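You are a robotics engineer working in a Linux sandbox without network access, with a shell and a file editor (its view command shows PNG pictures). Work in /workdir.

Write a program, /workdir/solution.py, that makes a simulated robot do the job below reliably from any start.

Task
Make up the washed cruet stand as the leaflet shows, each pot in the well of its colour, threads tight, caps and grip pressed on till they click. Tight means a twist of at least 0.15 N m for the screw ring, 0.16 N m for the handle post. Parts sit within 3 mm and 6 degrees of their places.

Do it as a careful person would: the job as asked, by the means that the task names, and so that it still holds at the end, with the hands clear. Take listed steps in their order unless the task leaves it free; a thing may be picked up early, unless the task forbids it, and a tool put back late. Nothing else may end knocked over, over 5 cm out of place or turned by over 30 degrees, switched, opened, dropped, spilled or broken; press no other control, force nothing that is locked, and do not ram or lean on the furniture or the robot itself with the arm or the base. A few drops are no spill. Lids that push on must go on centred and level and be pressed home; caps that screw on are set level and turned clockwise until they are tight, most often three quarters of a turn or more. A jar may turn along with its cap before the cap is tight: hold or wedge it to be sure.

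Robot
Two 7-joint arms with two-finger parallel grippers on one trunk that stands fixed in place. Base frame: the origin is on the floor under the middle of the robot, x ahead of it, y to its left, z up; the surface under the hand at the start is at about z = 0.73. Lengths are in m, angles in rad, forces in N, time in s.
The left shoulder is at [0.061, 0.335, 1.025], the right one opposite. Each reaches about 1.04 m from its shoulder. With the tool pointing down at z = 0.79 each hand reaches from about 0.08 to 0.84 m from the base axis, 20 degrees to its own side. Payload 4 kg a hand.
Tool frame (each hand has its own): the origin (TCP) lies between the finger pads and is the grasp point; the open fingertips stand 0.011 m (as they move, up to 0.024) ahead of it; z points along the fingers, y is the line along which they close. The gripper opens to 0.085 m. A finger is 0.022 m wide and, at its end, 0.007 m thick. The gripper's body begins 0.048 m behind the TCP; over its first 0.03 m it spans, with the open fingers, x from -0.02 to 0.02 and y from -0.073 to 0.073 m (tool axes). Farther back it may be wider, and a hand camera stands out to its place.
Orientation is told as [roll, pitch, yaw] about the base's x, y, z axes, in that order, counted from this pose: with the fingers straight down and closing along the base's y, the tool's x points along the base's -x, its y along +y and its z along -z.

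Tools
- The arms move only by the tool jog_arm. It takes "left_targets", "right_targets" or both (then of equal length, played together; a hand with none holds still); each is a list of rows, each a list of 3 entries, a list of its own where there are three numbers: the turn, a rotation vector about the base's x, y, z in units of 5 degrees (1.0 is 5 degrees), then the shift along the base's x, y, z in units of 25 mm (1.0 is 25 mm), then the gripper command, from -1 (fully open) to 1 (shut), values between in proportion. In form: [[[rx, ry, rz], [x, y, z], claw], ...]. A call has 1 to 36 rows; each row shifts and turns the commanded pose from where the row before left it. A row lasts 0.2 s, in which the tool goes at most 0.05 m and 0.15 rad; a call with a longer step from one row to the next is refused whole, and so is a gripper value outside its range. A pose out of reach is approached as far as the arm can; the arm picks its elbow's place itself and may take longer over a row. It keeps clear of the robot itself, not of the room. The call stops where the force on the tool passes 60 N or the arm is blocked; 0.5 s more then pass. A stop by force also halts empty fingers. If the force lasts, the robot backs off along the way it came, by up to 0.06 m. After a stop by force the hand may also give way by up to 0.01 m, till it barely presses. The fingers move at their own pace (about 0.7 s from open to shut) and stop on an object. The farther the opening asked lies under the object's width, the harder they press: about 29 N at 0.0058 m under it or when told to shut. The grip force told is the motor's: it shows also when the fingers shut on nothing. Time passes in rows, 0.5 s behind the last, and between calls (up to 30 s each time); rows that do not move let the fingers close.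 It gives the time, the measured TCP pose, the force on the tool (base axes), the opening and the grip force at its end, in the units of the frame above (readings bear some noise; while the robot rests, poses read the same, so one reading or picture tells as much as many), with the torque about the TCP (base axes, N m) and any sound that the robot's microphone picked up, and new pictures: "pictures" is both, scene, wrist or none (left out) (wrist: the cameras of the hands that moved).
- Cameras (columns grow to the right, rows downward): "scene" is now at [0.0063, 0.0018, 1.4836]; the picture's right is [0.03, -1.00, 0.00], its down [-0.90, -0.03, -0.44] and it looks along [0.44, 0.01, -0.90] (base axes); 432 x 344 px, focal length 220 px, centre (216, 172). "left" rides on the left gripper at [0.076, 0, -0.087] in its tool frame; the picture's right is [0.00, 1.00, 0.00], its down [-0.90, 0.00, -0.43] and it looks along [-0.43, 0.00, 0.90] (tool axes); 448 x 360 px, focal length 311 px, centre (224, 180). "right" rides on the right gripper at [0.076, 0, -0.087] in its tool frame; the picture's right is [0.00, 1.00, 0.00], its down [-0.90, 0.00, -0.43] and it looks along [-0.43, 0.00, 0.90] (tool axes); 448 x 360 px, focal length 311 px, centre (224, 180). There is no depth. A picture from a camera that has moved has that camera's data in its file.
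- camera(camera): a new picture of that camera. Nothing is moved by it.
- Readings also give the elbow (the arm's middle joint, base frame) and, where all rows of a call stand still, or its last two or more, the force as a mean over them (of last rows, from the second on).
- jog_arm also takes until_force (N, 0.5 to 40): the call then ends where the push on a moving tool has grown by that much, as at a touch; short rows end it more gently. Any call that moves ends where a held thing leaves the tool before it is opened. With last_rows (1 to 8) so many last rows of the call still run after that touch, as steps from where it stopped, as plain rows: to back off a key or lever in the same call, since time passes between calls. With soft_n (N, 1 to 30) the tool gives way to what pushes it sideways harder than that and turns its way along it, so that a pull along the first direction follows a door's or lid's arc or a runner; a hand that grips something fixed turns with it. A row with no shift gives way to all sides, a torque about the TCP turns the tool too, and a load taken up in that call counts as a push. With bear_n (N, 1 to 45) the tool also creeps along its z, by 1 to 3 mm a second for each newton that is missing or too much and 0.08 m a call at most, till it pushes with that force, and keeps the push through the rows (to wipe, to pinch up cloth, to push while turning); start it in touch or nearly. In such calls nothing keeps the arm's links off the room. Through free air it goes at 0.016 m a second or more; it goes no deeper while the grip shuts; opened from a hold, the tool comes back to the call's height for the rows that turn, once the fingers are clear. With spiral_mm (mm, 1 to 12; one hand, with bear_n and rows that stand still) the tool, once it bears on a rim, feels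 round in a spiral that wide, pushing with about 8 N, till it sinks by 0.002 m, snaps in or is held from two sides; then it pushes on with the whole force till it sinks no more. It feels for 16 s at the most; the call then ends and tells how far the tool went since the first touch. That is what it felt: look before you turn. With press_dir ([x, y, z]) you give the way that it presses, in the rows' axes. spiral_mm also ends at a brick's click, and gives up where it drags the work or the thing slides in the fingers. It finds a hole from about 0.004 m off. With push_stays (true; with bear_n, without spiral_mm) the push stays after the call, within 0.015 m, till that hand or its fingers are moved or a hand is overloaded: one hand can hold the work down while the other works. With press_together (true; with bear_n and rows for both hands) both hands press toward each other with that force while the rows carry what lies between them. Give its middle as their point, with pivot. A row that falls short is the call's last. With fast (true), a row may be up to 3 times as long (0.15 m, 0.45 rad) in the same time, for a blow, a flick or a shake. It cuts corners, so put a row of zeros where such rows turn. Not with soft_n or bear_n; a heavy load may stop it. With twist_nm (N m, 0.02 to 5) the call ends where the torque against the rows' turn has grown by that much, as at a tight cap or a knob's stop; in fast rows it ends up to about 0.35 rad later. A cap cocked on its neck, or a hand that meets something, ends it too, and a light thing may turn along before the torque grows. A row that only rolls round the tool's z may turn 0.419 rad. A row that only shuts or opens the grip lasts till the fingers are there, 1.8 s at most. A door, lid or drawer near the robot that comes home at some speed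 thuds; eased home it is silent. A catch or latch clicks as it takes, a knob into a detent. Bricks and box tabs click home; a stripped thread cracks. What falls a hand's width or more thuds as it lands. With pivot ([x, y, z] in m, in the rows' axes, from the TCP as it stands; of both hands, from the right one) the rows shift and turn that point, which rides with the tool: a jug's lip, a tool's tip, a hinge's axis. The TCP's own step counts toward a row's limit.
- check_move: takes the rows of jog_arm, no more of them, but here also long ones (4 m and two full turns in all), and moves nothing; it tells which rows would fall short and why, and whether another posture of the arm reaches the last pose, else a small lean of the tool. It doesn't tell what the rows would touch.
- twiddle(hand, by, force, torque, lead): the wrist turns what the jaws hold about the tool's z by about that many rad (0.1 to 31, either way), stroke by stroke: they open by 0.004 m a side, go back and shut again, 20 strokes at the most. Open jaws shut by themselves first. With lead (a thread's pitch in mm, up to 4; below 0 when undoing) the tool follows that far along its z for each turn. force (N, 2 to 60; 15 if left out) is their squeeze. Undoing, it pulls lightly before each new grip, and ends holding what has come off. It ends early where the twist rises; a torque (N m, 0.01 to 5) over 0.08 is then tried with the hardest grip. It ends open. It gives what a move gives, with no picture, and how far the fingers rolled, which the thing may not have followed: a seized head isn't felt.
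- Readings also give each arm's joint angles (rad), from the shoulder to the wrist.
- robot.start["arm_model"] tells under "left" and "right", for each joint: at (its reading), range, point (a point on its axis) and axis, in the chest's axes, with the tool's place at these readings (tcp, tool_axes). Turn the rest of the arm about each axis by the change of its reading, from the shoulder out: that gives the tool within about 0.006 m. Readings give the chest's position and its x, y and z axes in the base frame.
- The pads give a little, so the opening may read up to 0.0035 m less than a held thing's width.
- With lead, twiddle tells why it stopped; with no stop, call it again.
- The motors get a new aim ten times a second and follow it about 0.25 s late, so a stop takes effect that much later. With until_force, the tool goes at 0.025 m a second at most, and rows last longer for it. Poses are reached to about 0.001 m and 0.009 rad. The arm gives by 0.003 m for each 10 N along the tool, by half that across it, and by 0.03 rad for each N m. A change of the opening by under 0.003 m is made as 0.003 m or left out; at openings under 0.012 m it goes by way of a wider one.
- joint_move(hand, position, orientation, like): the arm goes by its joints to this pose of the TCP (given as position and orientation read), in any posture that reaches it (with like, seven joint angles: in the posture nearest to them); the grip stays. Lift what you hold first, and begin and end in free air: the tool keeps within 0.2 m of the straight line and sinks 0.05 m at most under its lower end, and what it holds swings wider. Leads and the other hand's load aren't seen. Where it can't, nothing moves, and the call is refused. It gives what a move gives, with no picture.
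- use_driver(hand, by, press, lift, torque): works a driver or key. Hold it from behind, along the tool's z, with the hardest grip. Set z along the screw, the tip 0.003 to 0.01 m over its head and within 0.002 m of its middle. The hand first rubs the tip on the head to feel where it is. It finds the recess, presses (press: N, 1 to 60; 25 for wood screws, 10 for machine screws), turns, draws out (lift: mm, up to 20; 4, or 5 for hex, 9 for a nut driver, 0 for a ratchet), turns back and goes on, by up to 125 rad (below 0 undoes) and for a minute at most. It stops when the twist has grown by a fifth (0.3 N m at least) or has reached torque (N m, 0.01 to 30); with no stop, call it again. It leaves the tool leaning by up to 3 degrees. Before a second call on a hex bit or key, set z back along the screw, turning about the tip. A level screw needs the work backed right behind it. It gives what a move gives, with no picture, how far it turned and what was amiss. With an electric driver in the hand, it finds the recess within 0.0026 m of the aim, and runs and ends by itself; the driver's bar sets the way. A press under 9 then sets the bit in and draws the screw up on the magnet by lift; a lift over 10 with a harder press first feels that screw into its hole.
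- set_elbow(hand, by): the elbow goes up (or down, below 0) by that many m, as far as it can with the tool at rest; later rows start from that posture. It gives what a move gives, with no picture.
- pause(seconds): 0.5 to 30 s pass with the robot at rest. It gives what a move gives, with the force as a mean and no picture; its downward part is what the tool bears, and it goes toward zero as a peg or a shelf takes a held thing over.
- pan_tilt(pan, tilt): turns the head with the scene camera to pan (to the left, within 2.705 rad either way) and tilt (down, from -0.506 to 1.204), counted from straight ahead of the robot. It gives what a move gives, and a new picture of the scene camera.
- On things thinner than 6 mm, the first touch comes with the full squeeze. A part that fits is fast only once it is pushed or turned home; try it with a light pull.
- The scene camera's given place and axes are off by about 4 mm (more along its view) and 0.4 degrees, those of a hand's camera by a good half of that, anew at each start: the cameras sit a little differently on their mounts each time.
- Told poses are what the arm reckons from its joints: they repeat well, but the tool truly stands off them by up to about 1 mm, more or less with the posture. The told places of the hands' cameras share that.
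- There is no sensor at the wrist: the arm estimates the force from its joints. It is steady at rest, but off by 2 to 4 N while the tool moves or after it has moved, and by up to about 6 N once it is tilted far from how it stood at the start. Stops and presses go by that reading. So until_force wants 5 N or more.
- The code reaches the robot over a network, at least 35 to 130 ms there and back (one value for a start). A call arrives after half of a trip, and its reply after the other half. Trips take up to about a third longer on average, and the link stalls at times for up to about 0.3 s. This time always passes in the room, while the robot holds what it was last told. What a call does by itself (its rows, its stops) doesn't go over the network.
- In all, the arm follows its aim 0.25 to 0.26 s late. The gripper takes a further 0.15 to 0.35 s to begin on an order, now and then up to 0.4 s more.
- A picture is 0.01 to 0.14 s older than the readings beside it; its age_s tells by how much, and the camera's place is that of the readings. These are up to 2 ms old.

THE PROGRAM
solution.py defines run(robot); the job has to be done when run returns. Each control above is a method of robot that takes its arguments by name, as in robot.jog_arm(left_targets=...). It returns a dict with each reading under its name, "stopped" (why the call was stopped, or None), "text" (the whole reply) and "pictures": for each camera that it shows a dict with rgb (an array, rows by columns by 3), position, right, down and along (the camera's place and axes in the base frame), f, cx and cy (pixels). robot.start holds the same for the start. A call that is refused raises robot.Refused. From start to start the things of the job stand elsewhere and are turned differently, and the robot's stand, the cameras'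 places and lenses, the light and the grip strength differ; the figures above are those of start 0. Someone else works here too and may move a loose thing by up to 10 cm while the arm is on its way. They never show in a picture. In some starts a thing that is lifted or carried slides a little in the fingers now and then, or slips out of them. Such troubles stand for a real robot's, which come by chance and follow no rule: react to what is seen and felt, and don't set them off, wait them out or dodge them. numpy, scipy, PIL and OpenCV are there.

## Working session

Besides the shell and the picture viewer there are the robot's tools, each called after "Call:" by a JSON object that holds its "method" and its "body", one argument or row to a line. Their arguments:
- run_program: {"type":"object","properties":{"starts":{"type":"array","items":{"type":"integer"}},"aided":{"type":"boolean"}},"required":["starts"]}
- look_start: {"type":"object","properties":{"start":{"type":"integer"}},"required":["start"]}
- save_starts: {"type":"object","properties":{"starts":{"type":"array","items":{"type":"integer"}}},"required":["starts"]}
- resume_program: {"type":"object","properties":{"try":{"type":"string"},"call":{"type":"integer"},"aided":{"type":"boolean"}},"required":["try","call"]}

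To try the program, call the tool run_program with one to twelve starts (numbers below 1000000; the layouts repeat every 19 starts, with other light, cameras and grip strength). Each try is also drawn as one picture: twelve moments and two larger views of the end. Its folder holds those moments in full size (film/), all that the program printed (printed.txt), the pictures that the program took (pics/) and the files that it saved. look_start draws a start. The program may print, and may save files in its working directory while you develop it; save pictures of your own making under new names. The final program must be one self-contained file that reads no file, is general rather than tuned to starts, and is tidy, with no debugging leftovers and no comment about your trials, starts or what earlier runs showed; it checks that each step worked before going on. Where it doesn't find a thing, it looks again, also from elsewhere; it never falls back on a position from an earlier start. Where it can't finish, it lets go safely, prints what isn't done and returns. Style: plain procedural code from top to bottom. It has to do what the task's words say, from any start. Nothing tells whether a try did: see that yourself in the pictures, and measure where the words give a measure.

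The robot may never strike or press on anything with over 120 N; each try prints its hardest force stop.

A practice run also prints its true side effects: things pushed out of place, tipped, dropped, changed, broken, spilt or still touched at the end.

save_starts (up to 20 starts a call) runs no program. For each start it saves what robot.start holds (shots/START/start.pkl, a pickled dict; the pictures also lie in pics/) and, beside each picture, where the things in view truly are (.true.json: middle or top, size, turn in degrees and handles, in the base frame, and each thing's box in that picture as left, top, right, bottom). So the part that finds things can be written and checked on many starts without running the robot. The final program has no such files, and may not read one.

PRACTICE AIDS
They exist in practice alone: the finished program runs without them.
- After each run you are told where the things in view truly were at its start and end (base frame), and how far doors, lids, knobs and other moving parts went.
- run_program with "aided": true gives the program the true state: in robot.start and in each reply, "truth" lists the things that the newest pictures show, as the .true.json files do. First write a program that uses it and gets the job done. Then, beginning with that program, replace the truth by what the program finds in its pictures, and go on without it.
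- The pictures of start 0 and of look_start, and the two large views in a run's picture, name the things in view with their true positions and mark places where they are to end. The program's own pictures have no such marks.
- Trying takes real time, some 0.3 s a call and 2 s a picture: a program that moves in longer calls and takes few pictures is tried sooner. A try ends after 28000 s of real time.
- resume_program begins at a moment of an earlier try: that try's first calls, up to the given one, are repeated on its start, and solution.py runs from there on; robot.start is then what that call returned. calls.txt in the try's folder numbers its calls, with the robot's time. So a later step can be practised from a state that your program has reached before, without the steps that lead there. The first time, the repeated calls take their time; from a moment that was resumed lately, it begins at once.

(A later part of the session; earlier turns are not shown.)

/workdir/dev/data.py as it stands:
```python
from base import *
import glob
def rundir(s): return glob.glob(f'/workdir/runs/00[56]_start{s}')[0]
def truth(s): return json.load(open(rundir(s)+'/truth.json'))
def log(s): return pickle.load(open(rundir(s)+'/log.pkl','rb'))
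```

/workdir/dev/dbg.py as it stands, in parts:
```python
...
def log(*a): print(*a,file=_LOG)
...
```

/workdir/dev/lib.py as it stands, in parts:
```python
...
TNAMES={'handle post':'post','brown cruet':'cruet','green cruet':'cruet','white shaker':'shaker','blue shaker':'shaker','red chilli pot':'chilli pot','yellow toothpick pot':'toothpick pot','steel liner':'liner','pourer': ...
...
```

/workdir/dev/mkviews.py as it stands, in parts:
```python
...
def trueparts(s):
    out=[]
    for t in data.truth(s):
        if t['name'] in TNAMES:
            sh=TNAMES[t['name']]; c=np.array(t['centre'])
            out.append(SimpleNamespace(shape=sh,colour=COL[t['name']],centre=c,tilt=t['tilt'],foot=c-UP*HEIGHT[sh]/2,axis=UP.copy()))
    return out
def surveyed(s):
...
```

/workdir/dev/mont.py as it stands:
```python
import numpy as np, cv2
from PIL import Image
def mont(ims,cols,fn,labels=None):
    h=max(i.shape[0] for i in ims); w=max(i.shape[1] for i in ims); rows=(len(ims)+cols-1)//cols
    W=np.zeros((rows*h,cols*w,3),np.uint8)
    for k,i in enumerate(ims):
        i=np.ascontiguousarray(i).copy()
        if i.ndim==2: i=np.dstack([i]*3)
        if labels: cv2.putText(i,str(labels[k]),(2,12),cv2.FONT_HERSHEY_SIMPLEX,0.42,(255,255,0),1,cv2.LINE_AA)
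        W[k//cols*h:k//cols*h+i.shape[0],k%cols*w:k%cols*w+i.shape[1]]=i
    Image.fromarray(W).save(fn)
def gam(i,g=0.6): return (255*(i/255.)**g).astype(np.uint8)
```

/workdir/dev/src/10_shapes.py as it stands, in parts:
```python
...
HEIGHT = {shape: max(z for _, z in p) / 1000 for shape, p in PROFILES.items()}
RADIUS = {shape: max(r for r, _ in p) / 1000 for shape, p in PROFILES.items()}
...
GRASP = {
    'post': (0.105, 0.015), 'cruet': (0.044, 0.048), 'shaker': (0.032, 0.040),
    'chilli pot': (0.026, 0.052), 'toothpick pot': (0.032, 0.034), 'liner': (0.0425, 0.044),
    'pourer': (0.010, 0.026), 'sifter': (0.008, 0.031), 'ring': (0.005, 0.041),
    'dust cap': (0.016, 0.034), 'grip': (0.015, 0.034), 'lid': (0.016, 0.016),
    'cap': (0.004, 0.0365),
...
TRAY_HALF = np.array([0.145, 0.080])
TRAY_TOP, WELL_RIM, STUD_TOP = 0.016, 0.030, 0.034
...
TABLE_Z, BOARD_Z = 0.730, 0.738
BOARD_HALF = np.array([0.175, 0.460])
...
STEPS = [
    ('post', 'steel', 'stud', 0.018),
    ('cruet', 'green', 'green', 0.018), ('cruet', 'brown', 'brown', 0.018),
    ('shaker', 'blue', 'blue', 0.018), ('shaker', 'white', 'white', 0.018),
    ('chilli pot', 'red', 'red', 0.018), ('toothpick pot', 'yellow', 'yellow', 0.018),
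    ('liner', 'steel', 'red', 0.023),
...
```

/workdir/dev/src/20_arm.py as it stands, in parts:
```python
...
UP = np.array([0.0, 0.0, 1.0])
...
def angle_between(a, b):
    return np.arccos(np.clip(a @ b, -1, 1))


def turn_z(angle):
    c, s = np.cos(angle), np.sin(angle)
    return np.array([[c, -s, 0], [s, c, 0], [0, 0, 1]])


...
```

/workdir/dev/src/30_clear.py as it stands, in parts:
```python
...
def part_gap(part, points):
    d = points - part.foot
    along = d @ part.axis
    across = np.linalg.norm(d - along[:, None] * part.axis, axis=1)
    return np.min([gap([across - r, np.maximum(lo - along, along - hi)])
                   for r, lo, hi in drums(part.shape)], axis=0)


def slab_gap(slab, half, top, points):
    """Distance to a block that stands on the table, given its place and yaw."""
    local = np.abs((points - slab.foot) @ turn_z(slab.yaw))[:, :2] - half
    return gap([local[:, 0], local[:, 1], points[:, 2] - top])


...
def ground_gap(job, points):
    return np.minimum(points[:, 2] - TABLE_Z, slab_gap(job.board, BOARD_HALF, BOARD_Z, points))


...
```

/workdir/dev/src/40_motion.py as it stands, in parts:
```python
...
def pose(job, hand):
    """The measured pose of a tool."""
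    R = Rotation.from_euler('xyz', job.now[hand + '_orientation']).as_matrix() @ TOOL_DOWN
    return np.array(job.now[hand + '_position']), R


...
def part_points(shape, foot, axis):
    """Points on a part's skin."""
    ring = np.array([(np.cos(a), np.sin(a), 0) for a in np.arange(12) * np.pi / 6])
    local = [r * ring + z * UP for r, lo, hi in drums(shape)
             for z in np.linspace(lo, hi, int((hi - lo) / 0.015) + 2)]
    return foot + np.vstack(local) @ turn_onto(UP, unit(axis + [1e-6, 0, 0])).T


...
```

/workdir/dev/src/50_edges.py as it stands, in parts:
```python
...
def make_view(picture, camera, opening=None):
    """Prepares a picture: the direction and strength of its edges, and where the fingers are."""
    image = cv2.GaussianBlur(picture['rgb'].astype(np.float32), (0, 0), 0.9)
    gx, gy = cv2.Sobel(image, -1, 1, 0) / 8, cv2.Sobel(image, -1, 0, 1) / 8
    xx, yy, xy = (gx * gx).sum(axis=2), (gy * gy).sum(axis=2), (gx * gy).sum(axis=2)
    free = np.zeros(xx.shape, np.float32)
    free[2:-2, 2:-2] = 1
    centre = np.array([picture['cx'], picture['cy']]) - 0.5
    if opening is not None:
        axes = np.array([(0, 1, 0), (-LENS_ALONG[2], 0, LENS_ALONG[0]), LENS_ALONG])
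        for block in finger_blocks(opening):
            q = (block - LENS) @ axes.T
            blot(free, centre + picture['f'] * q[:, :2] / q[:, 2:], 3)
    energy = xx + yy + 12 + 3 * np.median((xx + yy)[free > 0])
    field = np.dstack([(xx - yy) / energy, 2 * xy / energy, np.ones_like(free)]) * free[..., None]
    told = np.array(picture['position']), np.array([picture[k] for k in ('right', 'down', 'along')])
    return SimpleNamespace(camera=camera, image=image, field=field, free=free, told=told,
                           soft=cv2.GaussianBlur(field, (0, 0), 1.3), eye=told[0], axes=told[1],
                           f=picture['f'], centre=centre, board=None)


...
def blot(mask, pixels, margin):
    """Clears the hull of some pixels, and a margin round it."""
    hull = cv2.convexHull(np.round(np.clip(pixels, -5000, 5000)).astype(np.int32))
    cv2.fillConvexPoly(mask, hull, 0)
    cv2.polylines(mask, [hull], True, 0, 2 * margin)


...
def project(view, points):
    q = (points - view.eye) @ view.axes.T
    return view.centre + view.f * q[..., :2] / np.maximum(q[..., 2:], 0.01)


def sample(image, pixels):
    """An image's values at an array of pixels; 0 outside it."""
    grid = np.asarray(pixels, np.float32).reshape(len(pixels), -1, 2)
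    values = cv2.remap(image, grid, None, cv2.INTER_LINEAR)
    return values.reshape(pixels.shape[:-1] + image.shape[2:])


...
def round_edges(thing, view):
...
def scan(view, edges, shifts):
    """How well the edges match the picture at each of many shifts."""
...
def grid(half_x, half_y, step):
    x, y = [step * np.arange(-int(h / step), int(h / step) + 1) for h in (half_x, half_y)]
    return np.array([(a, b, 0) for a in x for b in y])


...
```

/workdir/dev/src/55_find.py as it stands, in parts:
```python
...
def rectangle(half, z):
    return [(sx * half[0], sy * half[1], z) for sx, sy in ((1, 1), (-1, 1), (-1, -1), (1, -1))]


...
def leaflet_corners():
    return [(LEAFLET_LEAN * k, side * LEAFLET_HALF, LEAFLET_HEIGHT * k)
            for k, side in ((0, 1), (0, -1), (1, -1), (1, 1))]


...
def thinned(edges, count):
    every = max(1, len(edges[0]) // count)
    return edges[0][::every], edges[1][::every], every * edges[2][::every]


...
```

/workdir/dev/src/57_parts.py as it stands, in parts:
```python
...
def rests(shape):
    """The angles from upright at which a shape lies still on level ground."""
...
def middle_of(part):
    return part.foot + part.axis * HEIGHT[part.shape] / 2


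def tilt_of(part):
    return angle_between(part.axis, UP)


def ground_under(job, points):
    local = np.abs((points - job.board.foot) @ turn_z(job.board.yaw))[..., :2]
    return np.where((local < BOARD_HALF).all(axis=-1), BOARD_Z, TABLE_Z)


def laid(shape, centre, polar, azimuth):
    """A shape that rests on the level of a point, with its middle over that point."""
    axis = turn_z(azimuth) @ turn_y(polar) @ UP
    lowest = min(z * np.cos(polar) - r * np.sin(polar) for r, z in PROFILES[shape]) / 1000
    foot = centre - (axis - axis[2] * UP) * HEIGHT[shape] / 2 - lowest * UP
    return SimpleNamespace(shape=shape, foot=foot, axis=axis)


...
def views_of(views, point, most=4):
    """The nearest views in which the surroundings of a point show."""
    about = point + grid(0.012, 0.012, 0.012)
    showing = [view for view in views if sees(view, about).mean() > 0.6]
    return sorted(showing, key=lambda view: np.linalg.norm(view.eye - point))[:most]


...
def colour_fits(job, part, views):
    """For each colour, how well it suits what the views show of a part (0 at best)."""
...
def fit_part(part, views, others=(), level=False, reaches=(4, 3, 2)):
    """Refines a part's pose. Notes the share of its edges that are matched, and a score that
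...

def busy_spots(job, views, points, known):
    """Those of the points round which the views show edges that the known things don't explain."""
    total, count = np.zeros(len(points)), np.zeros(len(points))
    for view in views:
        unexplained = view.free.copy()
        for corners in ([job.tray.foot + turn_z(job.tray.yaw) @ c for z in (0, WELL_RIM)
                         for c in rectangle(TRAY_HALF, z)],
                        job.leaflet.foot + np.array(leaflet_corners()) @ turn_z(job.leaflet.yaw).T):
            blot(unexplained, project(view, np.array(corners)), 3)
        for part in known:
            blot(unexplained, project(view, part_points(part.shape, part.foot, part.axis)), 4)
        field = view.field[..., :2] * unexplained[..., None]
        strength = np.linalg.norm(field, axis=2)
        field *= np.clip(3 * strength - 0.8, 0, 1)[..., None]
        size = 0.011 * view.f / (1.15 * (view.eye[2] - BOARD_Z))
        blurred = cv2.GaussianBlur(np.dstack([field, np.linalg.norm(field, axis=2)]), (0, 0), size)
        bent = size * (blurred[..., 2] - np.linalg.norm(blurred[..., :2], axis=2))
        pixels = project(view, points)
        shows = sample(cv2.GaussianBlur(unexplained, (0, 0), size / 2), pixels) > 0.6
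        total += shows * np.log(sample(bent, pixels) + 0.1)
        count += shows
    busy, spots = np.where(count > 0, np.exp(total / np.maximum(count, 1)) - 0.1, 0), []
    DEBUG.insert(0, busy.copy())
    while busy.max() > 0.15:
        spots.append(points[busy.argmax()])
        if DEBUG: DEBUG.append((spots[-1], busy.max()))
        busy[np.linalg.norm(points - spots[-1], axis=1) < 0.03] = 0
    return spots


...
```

View /workdir/view/a.png

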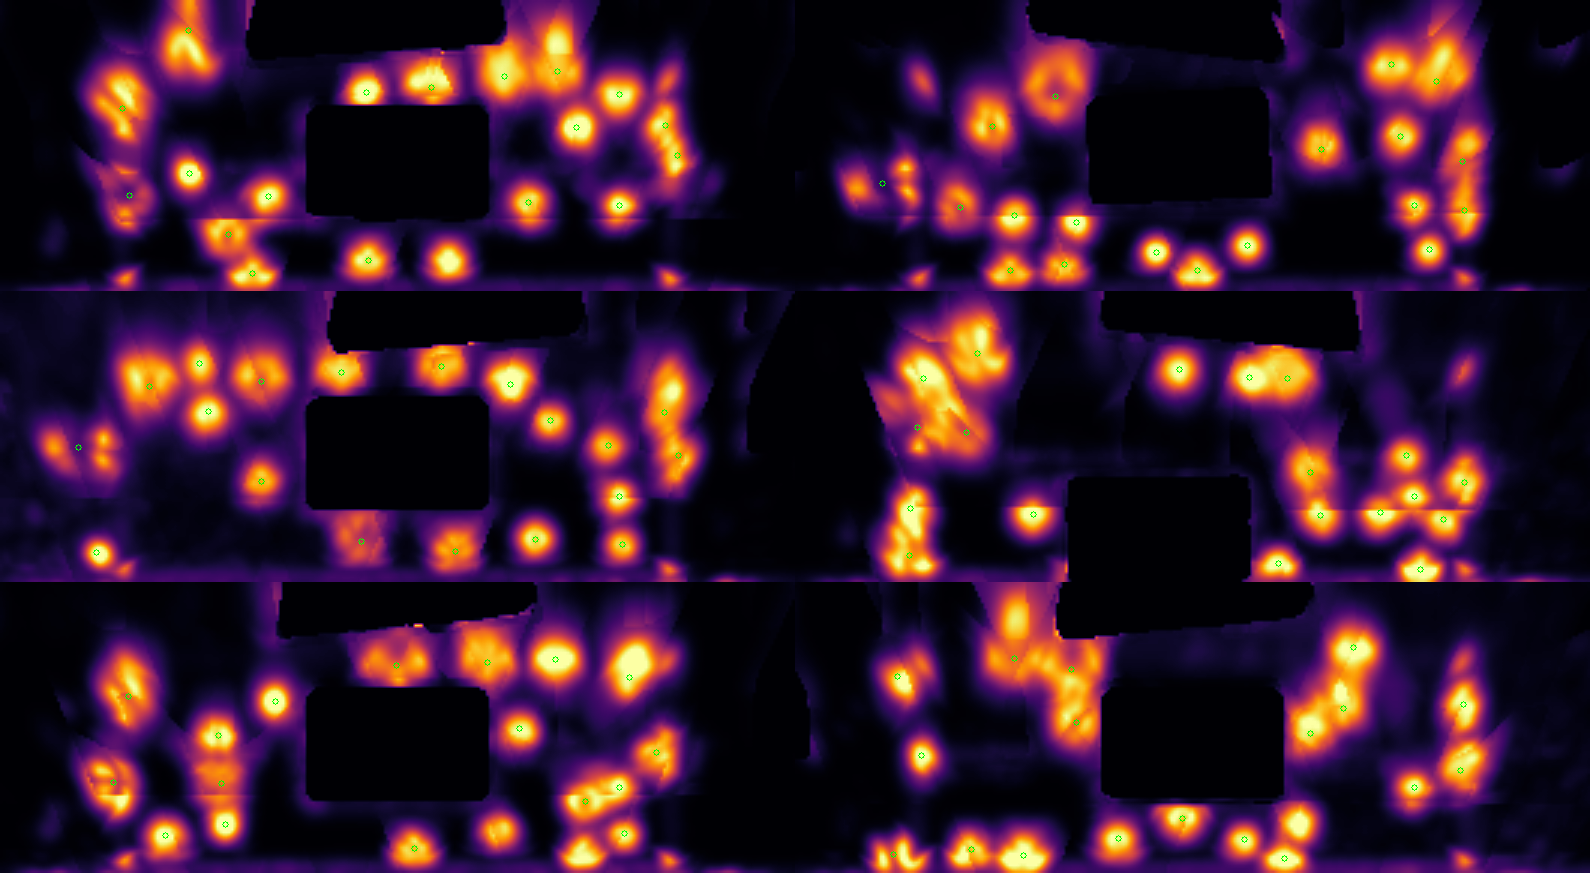

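View /workdir/view/b.png

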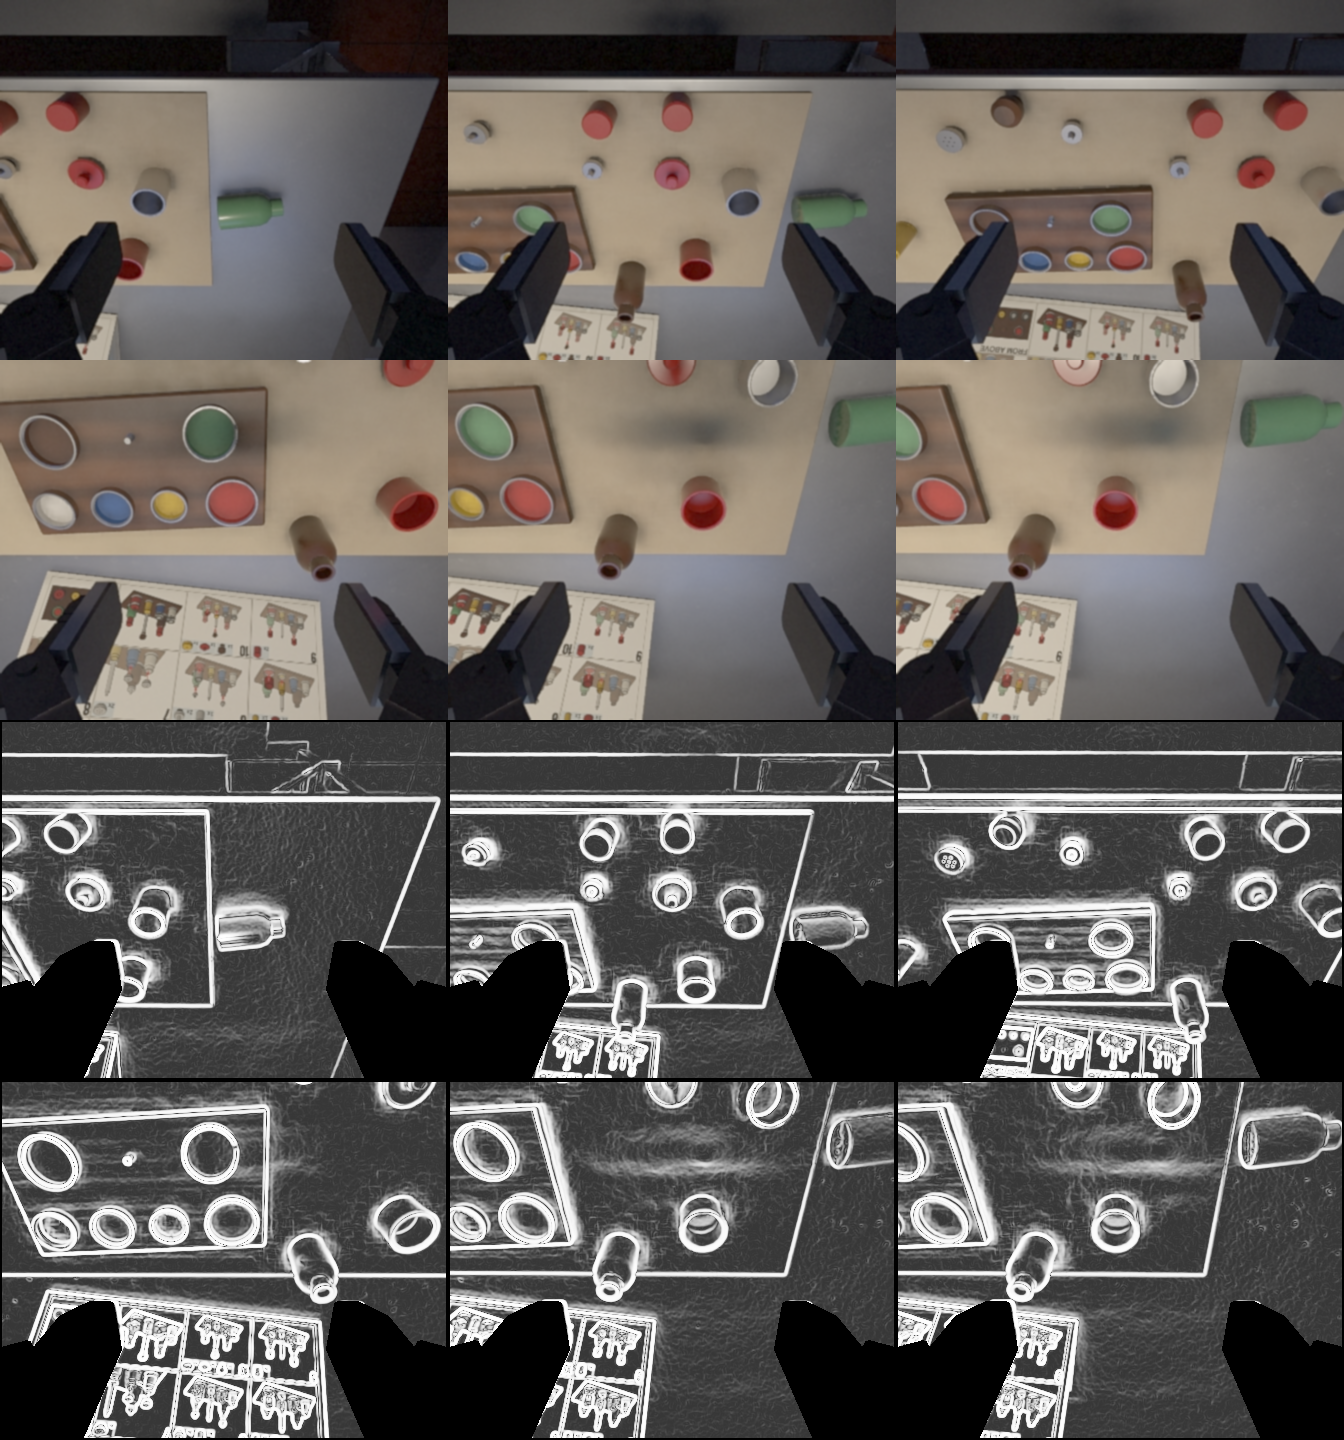

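```bash
cd /workdir && python3 - <<'E'
s=open('dev/src/50_edges.py').read()
s=s.replace('''    return SimpleNamespace(camera=camera, image=image, field=field, free=free, told=told,
                           soft=cv2.GaussianBlur(field, (0, 0), 1.3), eye=told[0], axes=told[1],
                           f=picture['f'], centre=centre, board=None)
''','''    across = np.arctan2(2 * xy, xx - yy) / 2
    across, pixels = np.dstack([np.cos(across), np.sin(across)]), np.dstack(np.indices(xx.shape)[::-1])
    crest = (energy > sample(energy, pixels + across)) & (energy >= sample(energy, pixels - across))
    lines = np.dstack([3.4 * field[..., :2] * crest[..., None], free])
    return SimpleNamespace(camera=camera, image=image, field=field, free=free, told=told,
                           soft=cv2.GaussianBlur(lines, (0, 0), 1.4), eye=told[0], axes=told[1],
                           f=picture['f'], centre=centre, board=None)
''')
open('dev/src/50_edges.py','w').write(s)
s=open('dev/src/57_parts.py').read()
s=s[:s.index('def busy_spots')]+'''def busy_spots(job, views, centre, half, known):
    """Spots of an area round which the views show bent edges that nothing known explains."""
    points = np.array([*centre[:2], BOARD_Z + 0.012]) + grid(*half, 0.005)
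    total, count = np.zeros(len(points)), np.zeros(len(points))
    bulks = [job.tray.foot + np.array(rectangle(TRAY_HALF, 0) + rectangle(TRAY_HALF, WELL_RIM))
             @ turn_z(job.tray.yaw).T,
             job.leaflet.foot + np.array(leaflet_corners()) @ turn_z(job.leaflet.yaw).T]
    bulks += [part_points(part.shape, part.foot, part.axis) for part in known]
    for view in views:
        unexplained = view.free.copy()
        for corners in bulks:
            blot(unexplained, project(view, corners), 4)
        field = view.field[..., :2] * unexplained[..., None]
        field *= np.clip(3 * np.linalg.norm(field, axis=2) - 0.8, 0, 1)[..., None]
        size = 0.01 * view.f / (view.eye[2] - BOARD_Z)
        blurred = cv2.GaussianBlur(np.dstack([field, np.linalg.norm(field, axis=2)]), (0, 0), size)
        bent = size * (blurred[..., 2] - np.linalg.norm(blurred[..., :2], axis=2))
        pixels = project(view, points)
        shows = sample(cv2.GaussianBlur(unexplained, (0, 0), size / 2), pixels) > 0.6
        total += shows * np.log(sample(bent, pixels) + 0.1)
        count += shows
    busy = (np.exp(total / np.maximum(count, 1)) - 0.1) * (count > 0)
    busy = busy.reshape(len(np.unique(points[:, 0])), -1)
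    peaks = ((busy == cv2.dilate(busy, np.ones((9, 9)))) & (busy > 0.35)).ravel()
    return points[peaks][np.argsort(-busy.ravel()[peaks])]


def guesses(job, views, spot, shape, polars):
    """A shape's pose near a spot that suits the views best, for each of some angles from upright."""
    found = []
    for polar in polars:
        lying = 0.8 < polar < 3
        reach = 0.021 + lying * HEIGHT[shape] / 3
        shifts = grid(reach, reach, 0.003)
        if not 0 < polar < 0.8:
            shifts[:, 2] = ground_under(job, spot + shifts) - TABLE_Z
        count = int(max(14, 300 * HEIGHT[shape])) if lying else 8 if 0 < polar < 3 else 1
        tried = [laid(shape, np.array([*spot[:2], TABLE_Z]), polar, 2 * np.pi * k / count)
                 for k in range(count)]
        for part in tried:
            edges = [thinned(round_edges(part, view), 40) for view in views]
            scores = sum(scan(view, e, shifts) for view, e in zip(views, edges))
            part.score = scores.max() / np.sqrt(len(views) * sum(e[2].sum() for e in edges))
            part.foot = part.foot + shifts[scores.argmax()]
        found.append(max(tried, key=lambda part: part.score))
    return found


def weigh(job, part, views, kinds, others):
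    """Fits a guessed part to the views and gives it in each colour that its shape comes in."""
    fit_part(part, views, others, level=part.axis[2] > 0.9999)
    afloat = abs(ground_gap(job, part_points(part.shape, part.foot, part.axis)).min())
    part.score -= 0.25 * (part.axis[2] < 0.9999) + min(1.0, 150 * max(0, afloat - 0.003))
    fits = colour_fits(job, part, views)
    return [SimpleNamespace(**{**vars(part), 'colour': colour, 'score': part.score + 0.7 * fits[colour]})
            for shape, colour in kinds if shape == part.shape]


def explain(job, views, spot, kinds, others):
    """The ways in which a part of one of the kinds could be what the views show at a spot."""
    views = views_of(views, spot)
    if not views:
        return []
    fits = colour_fits(job, SimpleNamespace(shape='sifter', foot=spot - 0.006 * UP, axis=UP), views)
    liking = {shape: max(fits[c] for s, c in kinds if s == shape) for shape, _ in kinds}
    found = []
    for toppled in (False, True):
        shapes = [shape for shape in liking if not toppled or liking[shape] > max(fits.values()) - 1.2]
        guessed = [part for shape in shapes for part in guesses(
            job, views, spot, shape, [0.35, 0.65] + rests(shape)[1:] if toppled else [0.0])]
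        guessed.sort(key=lambda part: -part.score - 0.5 * liking[part.shape])
        found += [option for part in guessed[:5] for option in weigh(job, part, views, kinds, others)]
        best = max(found, key=lambda part: part.score)
        inland = slab_gap(job.board, BOARD_HALF, 1, best.foot[None])[0] < -0.012
        if best.share > (0.65 if inland else 0.8):
            break
    return found


def overlap(a, b):
    return min(part_gap(a, middle_of(b)[None])[0] - 0.004,
               part_gap(a, part_points(b.shape, b.foot, b.axis)).min() + 0.005) < 0


def detect(job, views, centre, half, wanted):
    """Looks in an area for the wanted parts, and notes where those are that it finds."""
    known = [part for part in job.parts if part.foot is not None]
    kinds = sorted({(part.shape, part.colour) for part in wanted})
    options, tried, chosen = [], [], []
    for _ in range(3):
        for spot in busy_spots(job, views, centre, half, known + [c for _, c in chosen])[:40]:
            if all(np.linalg.norm(spot - other) > 0.012 for other in tried):
                tried.append(spot)
                options += explain(job, views, spot, kinds, known)
        chosen, left = [], list(wanted)
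        for option in sorted(options, key=lambda option: -option.score):
            same = [p for p in left if (p.shape, p.colour) == (option.shape, option.colour)]
            if same and option.score > 0.3 and not any(
                    overlap(option, other) for other in known + [c for _, c in chosen]):
                chosen.append((same[0], option))
                left = [p for p in left if p is not same[0]]
        if not left:
            break
    for part, option in chosen:
        vars(part).update(vars(option))
    return options, tried
'''
open('dev/src/57_parts.py','w').write(s)
E
cat > dev/t_det.py <<'E'
from mkviews import *
import sys
for s in map(int,sys.argv[1:]):
    job,vs=surveyed(s); P=trueparts(s); t0=time.time()
    job.parts=[SimpleNamespace(shape=sh,colour=c,foot=None,axis=UP) for sh,c,_,_ in STEPS]
    opts,tried=detect(job,vs,job.board.foot+[.05,0,0],(.24,.66),job.parts); dt=time.time()-t0
    out=[]; mg=[]
    for p in job.parts:
        if p.foot is None: out.append('MISSING %s %s'%(p.colour,p.shape)); continue
        T=[t for t in P if (t.shape,t.colour)==(p.shape,p.colour)]
        if not T: continue
        t=min(T,key=lambda t:np.linalg.norm(t.centre-middle_of(p))); e=(middle_of(p)-t.centre)*1000; tl=np.degrees(tilt_of(p))
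        riv=max([o for o in opts if overlap(o,p) and ((o.shape,o.colour)!=(p.shape,p.colour) or angle_between(o.axis,p.axis)>.3)],key=lambda o:o.score,default=None)
        m=p.score-riv.score if riv else 9
        if np.linalg.norm(e)>2.5 or abs(tl-t.tilt)>4 or p.score<1.5 or m<.5: out.append('%s %s e%s tilt %d/%d sh%.2f sc%.1f rival %s'%(p.colour,p.shape,np.round(e).astype(int),tl,t.tilt,p.share,p.score,riv and '%s %d %.1f'%(riv.shape,np.degrees(tilt_of(riv)),riv.score)))
    F=[p for p in job.parts if p.foot is not None]; junk=max([o.score for o in opts if not any(overlap(o,p) for p in F)],default=0)
    print(s,'%.0fs spots %d minscore %.1f junk %.1f'%(dt,len(tried),min(p.score for p in F),junk)); [print('    ',o) for o in out]
E
export OMP_NUM_THREADS=1 OPENBLAS_NUM_THREADS=1; (python3 dev/t_det.py 0 1 2 3 4 5 6 7 8 9 > /tmp/a.txt 2>&1 &  python3 dev/t_det.py 10 11 12 13 14 15 16 17 18 > /tmp/b.txt 2>&1; wait); cat /tmp/a.txt /tmp/b.txt
```

```text
0 10s spots 31 minscore 0.4 junk 3.1
     blue shaker e[10 -1 -2] tilt 17/0 sh0.39 sc0.4 rival shaker 87 -0.9
     white shaker e[ 2 -1 -2] tilt 88/90 sh0.53 sc2.2 rival liner 92 0.9
     steel pourer e[0 0 0] tilt 0/0 sh0.55 sc2.0 rival sifter 172 1.5
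     steel pourer e[0 0 1] tilt 0/0 sh0.44 sc1.2 rival sifter 0 0.7
     steel sifter e[ -81 -240   -4] tilt 69/0 sh0.55 sc1.6 rival post 106 2.0
     red dust cap e[0 0 1] tilt 0/0 sh0.69 sc3.5 rival dust cap 177 3.4
1 16s spots 55 minscore 1.8 junk 3.1
     MISSING brown cruet
     steel pourer e[0 0 1] tilt 0/0 sh0.51 sc1.8 rival sifter 174 1.6
2 14s spots 47 minscore 1.3 junk 4.0
     MISSING green cruet
     steel pourer e[1 0 0] tilt 0/0 sh0.49 sc1.3 rival sifter 175 1.0
     steel sifter e[-1  0  1] tilt 0/0 sh0.54 sc1.8 rival sifter 18 1.6
     red lid e[-1  0 -4] tilt 8/0 sh0.64 sc2.9 rival lid 27 1.1
3 11s spots 36 minscore 1.1 junk 3.8
     white shaker e[9 0 0] tilt 17/0 sh0.43 sc1.1 rival shaker 39 0.2
     yellow toothpick pot e[ 1 -1 -2] tilt 89/90 sh0.44 sc1.1 rival post 87 0.7
     steel pourer e[0 0 0] tilt 0/0 sh0.52 sc1.7 rival sifter 174 1.6
     steel pourer e[1 0 1] tilt 0/0 sh0.45 sc1.3 rival sifter 172 1.5
     steel sifter e[-70 484  -1] tilt 69/0 sh0.58 sc2.0 rival post 99 1.3
     red dust cap e[0 0 0] tilt 0/0 sh0.75 sc3.9 rival dust cap 177 3.6
     red lid e[ 1  0 -3] tilt 21/21 sh0.58 sc2.5 rival lid 176 0.9
     yellow cap e[-1  0  0] tilt 0/0 sh0.67 sc3.2 rival post 94 3.6
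4 11s spots 37 minscore 1.1 junk 3.9
     white shaker e[ 2  0 -3] tilt 88/90 sh0.54 sc2.2 rival liner 94 1.5
     MISSING yellow toothpick pot
     steel pourer e[-2  0  0] tilt 0/0 sh0.44 sc1.1 rival sifter 0 1.3
     red dust cap e[ 0  0 -1] tilt 1/0 sh0.82 sc4.5 rival dust cap 176 4.0
     yellow cap e[-1  0 -1] tilt 19/22 sh0.79 sc3.5 rival cap 163 3.4
5 8s spots 33 minscore 1.4 junk 1.5
     steel pourer e[0 0 0] tilt 0/0 sh0.58 sc2.3 rival post 90 4.0
     steel sifter e[ 2  0 -2] tilt 35/33 sh0.52 sc1.4 rival sifter 17 0.9
6 7s spots 29 minscore 0.6 junk 4.0
     steel post e[-133  775  -71] tilt 92/0 sh0.62 sc4.1 rival liner 88 -0.1
     blue shaker e[ 18   0 -19] tilt 98/0 sh0.40 sc0.6 rival shaker 170 0.3
     steel sifter e[ 1  1 -4] tilt 11/0 sh0.57 sc1.4 rival sifter 165 0.7
7 7s spots 28 minscore 1.4 junk 2.1
     white shaker e[10  2  0] tilt 19/0 sh0.45 sc1.4 rival shaker 19 0.0
     steel pourer e[1 0 0] tilt 0/0 sh0.58 sc2.1 rival sifter 0 1.9
     steel pourer e[0 0 0] tilt 0/0 sh0.52 sc1.8 rival sifter 172 1.5
     red lid e[-1  0 -4] tilt 10/0 sh0.67 sc3.2 rival lid 169 1.2
8 10s spots 40 minscore 1.0 junk 2.0
     white shaker e[-379  -81  -21] tilt 89/0 sh0.81 sc2.0 rival liner 83 3.1
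     yellow toothpick pot e[ 4 -4 -7] tilt 0/0 sh0.54 sc2.2 rival toothpick pot 20 1.3
     steel pourer e[-2 -1  1] tilt 0/0 sh0.43 sc1.0 rival sifter 0 0.4
     yellow cap e[0 0 0] tilt 0/0 sh0.61 sc2.5 rival cap 177 2.2
9 15s spots 46 minscore 1.5 junk 3.9
     steel post e[-134  646  -66] tilt 91/0 sh0.65 sc4.3 rival post 90 4.1
     red chilli pot e[ 3  1 -5] tilt 165/14 sh0.66 sc3.0 rival dust cap 86 0.7
     steel liner e[ 1  0 -3] tilt 22/22 sh0.58 sc2.8 rival liner 0 -0.3
     steel pourer e[0 0 1] tilt 0/0 sh0.47 sc1.5 rival sifter 0 1.3
     red dust cap e[ 0  0 -2] tilt 0/0 sh0.70 sc3.5 rival dust cap 173 3.0
10 8s spots 33 minscore 1.9 junk 3.9
     red lid e[ 1  1 -6] tilt 8/0 sh0.67 sc3.0 rival lid 170 1.6
11 17s spots 42 minscore 1.0 junk 3.5
     MISSING white shaker
     steel pourer e[0 0 1] tilt 0/0 sh0.44 sc1.0 rival sifter 0 0.4
     steel sifter e[151  96  -2] tilt 49/0 sh0.52 sc1.5 rival post 87 0.1
12 8s spots 32 minscore 0.9 junk 3.4
     yellow toothpick pot e[ 18 -11   0] tilt 41/0 sh0.41 sc0.9 rival toothpick pot 11 0.4
     steel liner e[ 2  0 -4] tilt 20/19 sh0.66 sc3.6 rival liner 87 0.2
     steel pourer e[1 0 1] tilt 0/0 sh0.60 sc2.6 rival sifter 173 2.2
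13 8s spots 33 minscore 0.4 junk 3.8
     white shaker e[12  1 -2] tilt 16/0 sh0.39 sc0.4 rival shaker 39 0.1
     steel pourer e[0 0 1] tilt 0/0 sh0.56 sc2.1 rival sifter 174 1.9
     steel pourer e[0 0 0] tilt 0/0 sh0.47 sc1.3 rival sifter 173 1.6
14 7s spots 28 minscore 1.0 junk 1.6
     brown cruet e[2 2 0] tilt 91/92 sh0.72 sc4.3 rival cruet 91 2.6
     white shaker e[12 -2  0] tilt 21/0 sh0.42 sc1.0 rival shaker 21 -0.5
     steel pourer e[1 1 0] tilt 122/124 sh0.51 sc1.3 rival sifter 0 0.3
     steel sifter e[0 0 1] tilt 0/0 sh0.57 sc2.0 rival sifter 60 1.7
     steel sifter e[-352 -256   -2] tilt 70/0 sh0.56 sc1.7 rival post 106 1.6
15 8s spots 30 minscore 2.0 junk 2.5
     steel pourer e[0 0 0] tilt 0/0 sh0.56 sc2.0 rival post 90 3.3
     steel pourer e[1 0 1] tilt 0/0 sh0.53 sc2.0 rival sifter 173 1.8
     red dust cap e[-1  0 -1] tilt 0/0 sh0.74 sc3.9 rival dust cap 176 3.4
     yellow cap e[ 0  0 -1] tilt 16/18 sh0.75 sc3.2 rival cap 165 2.9
16 8s spots 32 minscore 1.7 junk 3.9
     steel pourer e[ 0 -1  1] tilt 0/0 sh0.56 sc2.0 rival post 89 3.7
     steel pourer e[0 0 0] tilt 0/0 sh0.51 sc1.7 rival sifter 173 1.2
17 14s spots 48 minscore 1.1 junk 3.3
     steel post e[-134  -34  -67] tilt 94/0 sh0.59 sc3.7 rival post 111 1.5
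     red chilli pot e[ 0  0 -2] tilt 0/0 sh0.67 sc4.2 rival chilli pot 178 4.1
     steel pourer e[ 0 -1  0] tilt 0/0 sh0.56 sc2.2 rival sifter 158 1.8
     steel pourer e[-2 -1  0] tilt 0/0 sh0.44 sc1.2 rival sifter 0 1.0
     steel sifter e[0 1 0] tilt 0/0 sh0.43 sc1.1 rival sifter 162 0.4
     red dust cap e[ 2  0 -2] tilt 0/0 sh0.79 sc4.4 rival dust cap 175 4.0
     brown grip e[0 0 1] tilt 0/0 sh0.75 sc4.2 rival post 95 3.8
     red lid e[-1 -1 -4] tilt 7/0 sh0.58 sc1.9 rival lid 173 0.6
18 19s spots 55 minscore 0.7 junk 3.5
     MISSING green cruet
     steel pourer e[0 1 0] tilt 0/0 sh0.44 sc1.2 rival sifter 165 0.3
     steel pourer e[ 1  1 -1] tilt 65/65 sh0.41 sc0.7 rival pourer 25 0.6
     red dust cap e[ 0  1 -2] tilt 93/90 sh0.82 sc4.5 rival dust cap 88 3.8
     red lid e[-1  0 -3] tilt 7/0 sh0.64 sc3.4 rival lid 169 1.5
```

```bash
cd /workdir && cat >> dev/lib.py <<'E'
def crop_overlay(view,parts,edges=None,half=55,z=4,centre=None,both=True):
    c=project(view,middle_of(parts[0])[None])[0] if centre is None else centre; x0,y0=np.round(c-half).astype(int)
    M=np.float32([[z,0,-x0*z+(z-1)/2],[0,z,-y0*z+(z-1)/2]])
    im=gam(cv2.warpAffine(view.rgb,M,(2*half*z,2*half*z),flags=cv2.INTER_CUBIC),.7); ov=im.copy()
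    for e in edges or [round_edges(p,view) for p in parts]:
        for q,w in zip(project(view,e[0]),e[2]):
            cv2.circle(ov,tuple(np.round(M@[*q,1]).astype(int)),1,(0,255,255) if w>.65 else (255,0,255),-1)
    return np.hstack([im,ov]) if both else ov
_mv=make_view
def make_view(pic,*a):
    v=_mv(pic,*a); v.rgb=pic['rgb']; return v
E
python3 -c "
import sys; sys.path.insert(0,'dev')
from lib import *
for r in ('007_start8','007_start27','004_start7'):
    L=pickle.load(open(f'runs/{r}/log.pkl','rb')); print(r,[(e['tag'],e['cam'][0]) for e in L])
"
```

```text
007_start8 [('grip_open', 'r'), ('own0.05', 'l'), ('grip0.05', 'r'), ('own0.03', 'l'), ('grip0.03', 'r'), ('own0.00', 'l'), ('grip0.00', 'r'), ('grip_side', 'r'), ('pre green cruet', 'l'), ('held green cruet', 'l'), ('side green cruet', 'r'), ('under green cruet', 'r'), ('pre pourer', 'l'), ('held pourer', 'l'), ('side pourer', 'r'), ('under pourer', 'r'), ('pre red chilli pot', 'l'), ('held red chilli pot', 'l'), ('side red chilli pot', 'r'), ('under red chilli pot', 'r'), ('pre steel liner', 'l'), ('held steel liner', 'l'), ('side steel liner', 'r'), ('under steel liner', 'r'), ('pre red lid', 'l'), ('held red lid', 'l'), ('side red lid', 'r'), ('under red lid', 'r'), ('pre dust cap', 'l'), ('held dust cap', 'l'), ('side dust cap', 'r'), ('under dust cap', 'r')]
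007_start27 [('grip_open', 'l'), ('own0.05', 'r'), ('grip0.05', 'l'), ('own0.03', 'r'), ('grip0.03', 'l'), ('own0.00', 'r'), ('grip0.00', 'l'), ('grip_side', 'l'), ('pre handle post', 'r'), ('held handle post', 'r'), ('side handle post', 'l'), ('under handle post', 'l'), ('pre white shaker', 'r'), ('held white shaker', 'r'), ('side white shaker', 'l'), ('under white shaker', 'l'), ('pre sifter', 'r'), ('held sifter', 'r'), ('side sifter', 'l'), ('under sifter', 'l'), ('pre yellow toothpick pot', 'r'), ('held yellow toothpick pot', 'r'), ('side yellow toothpick pot', 'l'), ('under yellow toothpick pot', 'l'), ('pre screw ring', 'r'), ('held screw ring', 'r'), ('side screw ring', 'l'), ('under screw ring', 'l'), ('pre yellow cap', 'r'), ('held yellow cap', 'r'), ('side yellow cap', 'l'), ('under yellow cap', 'l'), ('pre wooden grip', 'r'), ('held wooden grip', 'r'), ('side wooden grip', 'l'), ('under wooden grip', 'l')]
004_start7 [('leaf', 'l'), ('leaf', 'l'), ('leaf', 'l'), ('leaf', 'l'), ('leaf', 'l'), ('leaf', 'l'), ('brown', 'l'), ('brown', 'l'), ('pourer', 'l'), ('pourer', 'l'), ('green', 'l'), ('green', 'l'), ('chilli', 'l'), ('chilli', 'l'), ('liner', 'l'), ('liner', 'l'), ('lid', 'l'), ('lid', 'l'), ('dust', 'l'), ('dust', 'l'), ('stud', 'l'), ('stud', 'l'), ('white', 'r'), ('white', 'r'), ('sifter', 'r'), ('sifter', 'r'), ('yellow', 'r'), ('yellow', 'r'), ('ring', 'r'), ('ring', 'r'), ('ycap', 'r'), ('ycap', 'r'), ('post', 'r'), ('post', 'r'), ('grip', 'r'), ('grip', 'r')]
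```

```bash
cd /workdir && cat > dev/t_prof.py <<'E'
from mkviews import *
import sys
ims=[]; lab=[]; want=sys.argv[1].split(',')
for r in ('007_start8','007_start27'):
    L=pickle.load(open(f'runs/{r}/log.pkl','rb')); P=trueparts(8)
    for e in L:
        k,_,n=e['tag'].partition(' ')
        if n not in TNAMES or TNAMES[n] not in want or k=='held': continue
        sh=TNAMES[n]; v=make_view(e['pic'],e['cam'],e['r'][e['cam']+'_gripper_width']); job=SimpleNamespace(now=e['r'])
        if k=='pre':
            p=min([q for q in P if q.shape==sh],key=lambda q:np.linalg.norm((q.foot-pose(job,e['cam'])[0])[:2])); p=SimpleNamespace(**vars(p)); p.foot=np.array([*p.foot[:2],BOARD_Z]); S=grid(.008,.008,.001)
        else:
            tp,R=pose(job,'left' if e['cam']=='right' else 'right'); p=SimpleNamespace(shape=sh,foot=tp+R[:,2]*(GRASP[sh][0]+.022),axis=-R[:,2])
            S=np.array([a*R[:,2]+b*v.axes[0]+c*v.axes[1] for a in np.arange(-.03,.031,.001) for b in np.arange(-.006,.0061,.001) for c in (0,)])
        p.foot=p.foot+S[scan(v,round_edges(p,v),S).argmax()]
        fit_part(p,[v],level=(k=='pre'),reaches=(3,2,2,2))
        px=v.f/np.linalg.norm(v.eye-middle_of(p))*max(HEIGHT[sh],2*RADIUS[sh])*.68
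        o=crop_overlay(v,[p],half=int(px),z=6); ims.append(cv2.resize(o,(600,300),interpolation=cv2.INTER_AREA)); lab.append('%s %s %.2f'%(k,sh,p.share))
mont(ims,3,'view/a.png',lab)
E
rm -f view/*.png; python3 dev/t_prof.py pourer,lid,sifter,shaker,ring
```

```text
Traceback (most recent call last):
  File "/workdir/dev/t_prof.py", line 9, in <module>
    sh=TNAMES[n]; v=make_view(e['pic'],e['cam'],e['r'][e['cam']+'_gripper_width']); job=SimpleNamespace(now=e['r'])
                                                ~~~~~~^^^^^^^^^^^^^^^^^^^^^^^^^^^
KeyError: 'right_gripper_width'
```

View /workdir/view/a.png

```text
The path /workdir/view/a.png does not exist. Please provide a valid path.
```

```bash
cd /workdir && python3 -c "
import sys; sys.path.insert(0,'dev')
from lib import *
L=pickle.load(open('runs/007_start8/log.pkl','rb'))
for e in L[8:16]: print(e['tag'],list(e),list(e['r'])[:4],np.round(e['pic']['position'],3),np.round(e['pic']['along'],2),[(t['name'],t['centre'],t['tilt']) for t in (e['truth'] or []) if t['centre'][2]>.83])
"
```

```text
pre green cruet ['tag', 'cam', 'pic', 'truth', 'r'] ['stopped', 'text', 'time', 'left_position'] [0.484 0.313 0.908] [ 0.43 -0.   -0.9 ] [('cruet leaflet', [0.718, -0.015, 0.863], 0)]
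held green cruet ['tag', 'cam', 'pic', 'truth', 'r'] ['stopped', 'text', 'time', 'left_position'] [0.483 0.312 1.086] [ 0.43 -0.   -0.9 ] [('green cruet', [0.558, 0.311, 0.96], 1), ('cruet leaflet', [0.718, -0.015, 0.863], 0)]
side green cruet ['tag', 'cam', 'pic', 'truth', 'r'] ['stopped', 'text', 'time', 'left_position'] [ 0.466 -0.278  1.022] [ 0.19  0.97 -0.13] [('green cruet', [0.511, 0.114, 0.99], 1), ('cruet leaflet', [0.718, -0.015, 0.863], 0)]
under green cruet ['tag', 'cam', 'pic', 'truth', 'r'] ['stopped', 'text', 'taken'] [ 0.466 -0.278  1.022] [ 0.19  0.97 -0.13] [('green cruet', [0.51, 0.112, 0.992], 1), ('cruet leaflet', [0.718, -0.015, 0.863], 0)]
pre pourer ['tag', 'cam', 'pic', 'truth', 'r'] ['stopped', 'text', 'time', 'left_position'] [0.494 0.412 0.859] [ 0.43  0.   -0.9 ] [('cruet leaflet', [0.718, -0.015, 0.863], 0)]
held pourer ['tag', 'cam', 'pic', 'truth', 'r'] ['stopped', 'text', 'time', 'left_position'] [0.493 0.413 1.085] [ 0.43 -0.   -0.9 ] [('pourer', [0.568, 0.412, 0.98], 1), ('cruet leaflet', [0.718, -0.015, 0.863], 0)]
side pourer ['tag', 'cam', 'pic', 'truth', 'r'] ['stopped', 'text', 'time', 'left_position'] [ 0.467 -0.255  1.02 ] [ 0.17  0.98 -0.11] [('pourer', [0.514, 0.132, 0.995], 1), ('cruet leaflet', [0.718, -0.015, 0.863], 0)]
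under pourer ['tag', 'cam', 'pic', 'truth', 'r'] ['stopped', 'text', 'taken'] [ 0.468 -0.254  1.02 ] [ 0.17  0.98 -0.11] [('pourer', [0.512, 0.13, 0.998], 1), ('cruet leaflet', [0.718, -0.015, 0.863], 0)]
```

```bash
cd /workdir && cat > dev/t_prof.py <<'E'
from mkviews import *
import sys
ims=[]; lab=[]; want=sys.argv[1].split(',')
for r in ('007_start8','007_start27'):
    L=pickle.load(open(f'runs/{r}/log.pkl','rb')); P=trueparts(8)
    for e in L:
        k,_,n=e['tag'].partition(' ')
        if n not in TNAMES or TNAMES[n] not in want or k=='under': continue
        sh=TNAMES[n]; v=make_view(e['pic'],e['cam'],e['r'][e['cam']+'_gripper_width']); job=SimpleNamespace(now=e['r'])
        if k=='pre':
            p=min([q for q in P if q.shape==sh],key=lambda q:np.linalg.norm((q.foot-pose(job,e['cam'])[0])[:2])); p=SimpleNamespace(**vars(p)); p.foot=np.array([*p.foot[:2],BOARD_Z]); S=grid(.008,.008,.001)
        else:
            tp,R=pose(job,e['cam'] if k=='held' else 'left' if e['cam']=='right' else 'right'); t=max([t for t in e['truth'] if t['name']==n],key=lambda t:t['centre'][2])
            p=SimpleNamespace(shape=sh,foot=t['centre']+R[:,2]*HEIGHT[sh]/2,axis=-R[:,2])
            S=np.array([b*v.axes[0]+c*v.axes[1] for c in np.arange(-.006,.0061,.0005) for b in np.arange(-.006,.0061,.0005)])
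        p.foot=p.foot+S[scan(v,round_edges(p,v),S).argmax()]
        fit_part(p,[v],level=(k=='pre'),reaches=(3,2,2,2))
        px=v.f/np.linalg.norm(v.eye-middle_of(p))*max(HEIGHT[sh],2*RADIUS[sh])*.68
        o=crop_overlay(v,[p],half=int(px),z=max(2,int(160/px))); ims.append(cv2.resize(o,(640,320),interpolation=cv2.INTER_CUBIC)); lab.append('%s %s %.2f'%(k,sh,p.share))
mont(ims,3,'view/a.png',lab)
E
rm -f view/*.png; python3 dev/t_prof.py pourer,lid,sifter,shaker,ring
```

```text
(no output)
```

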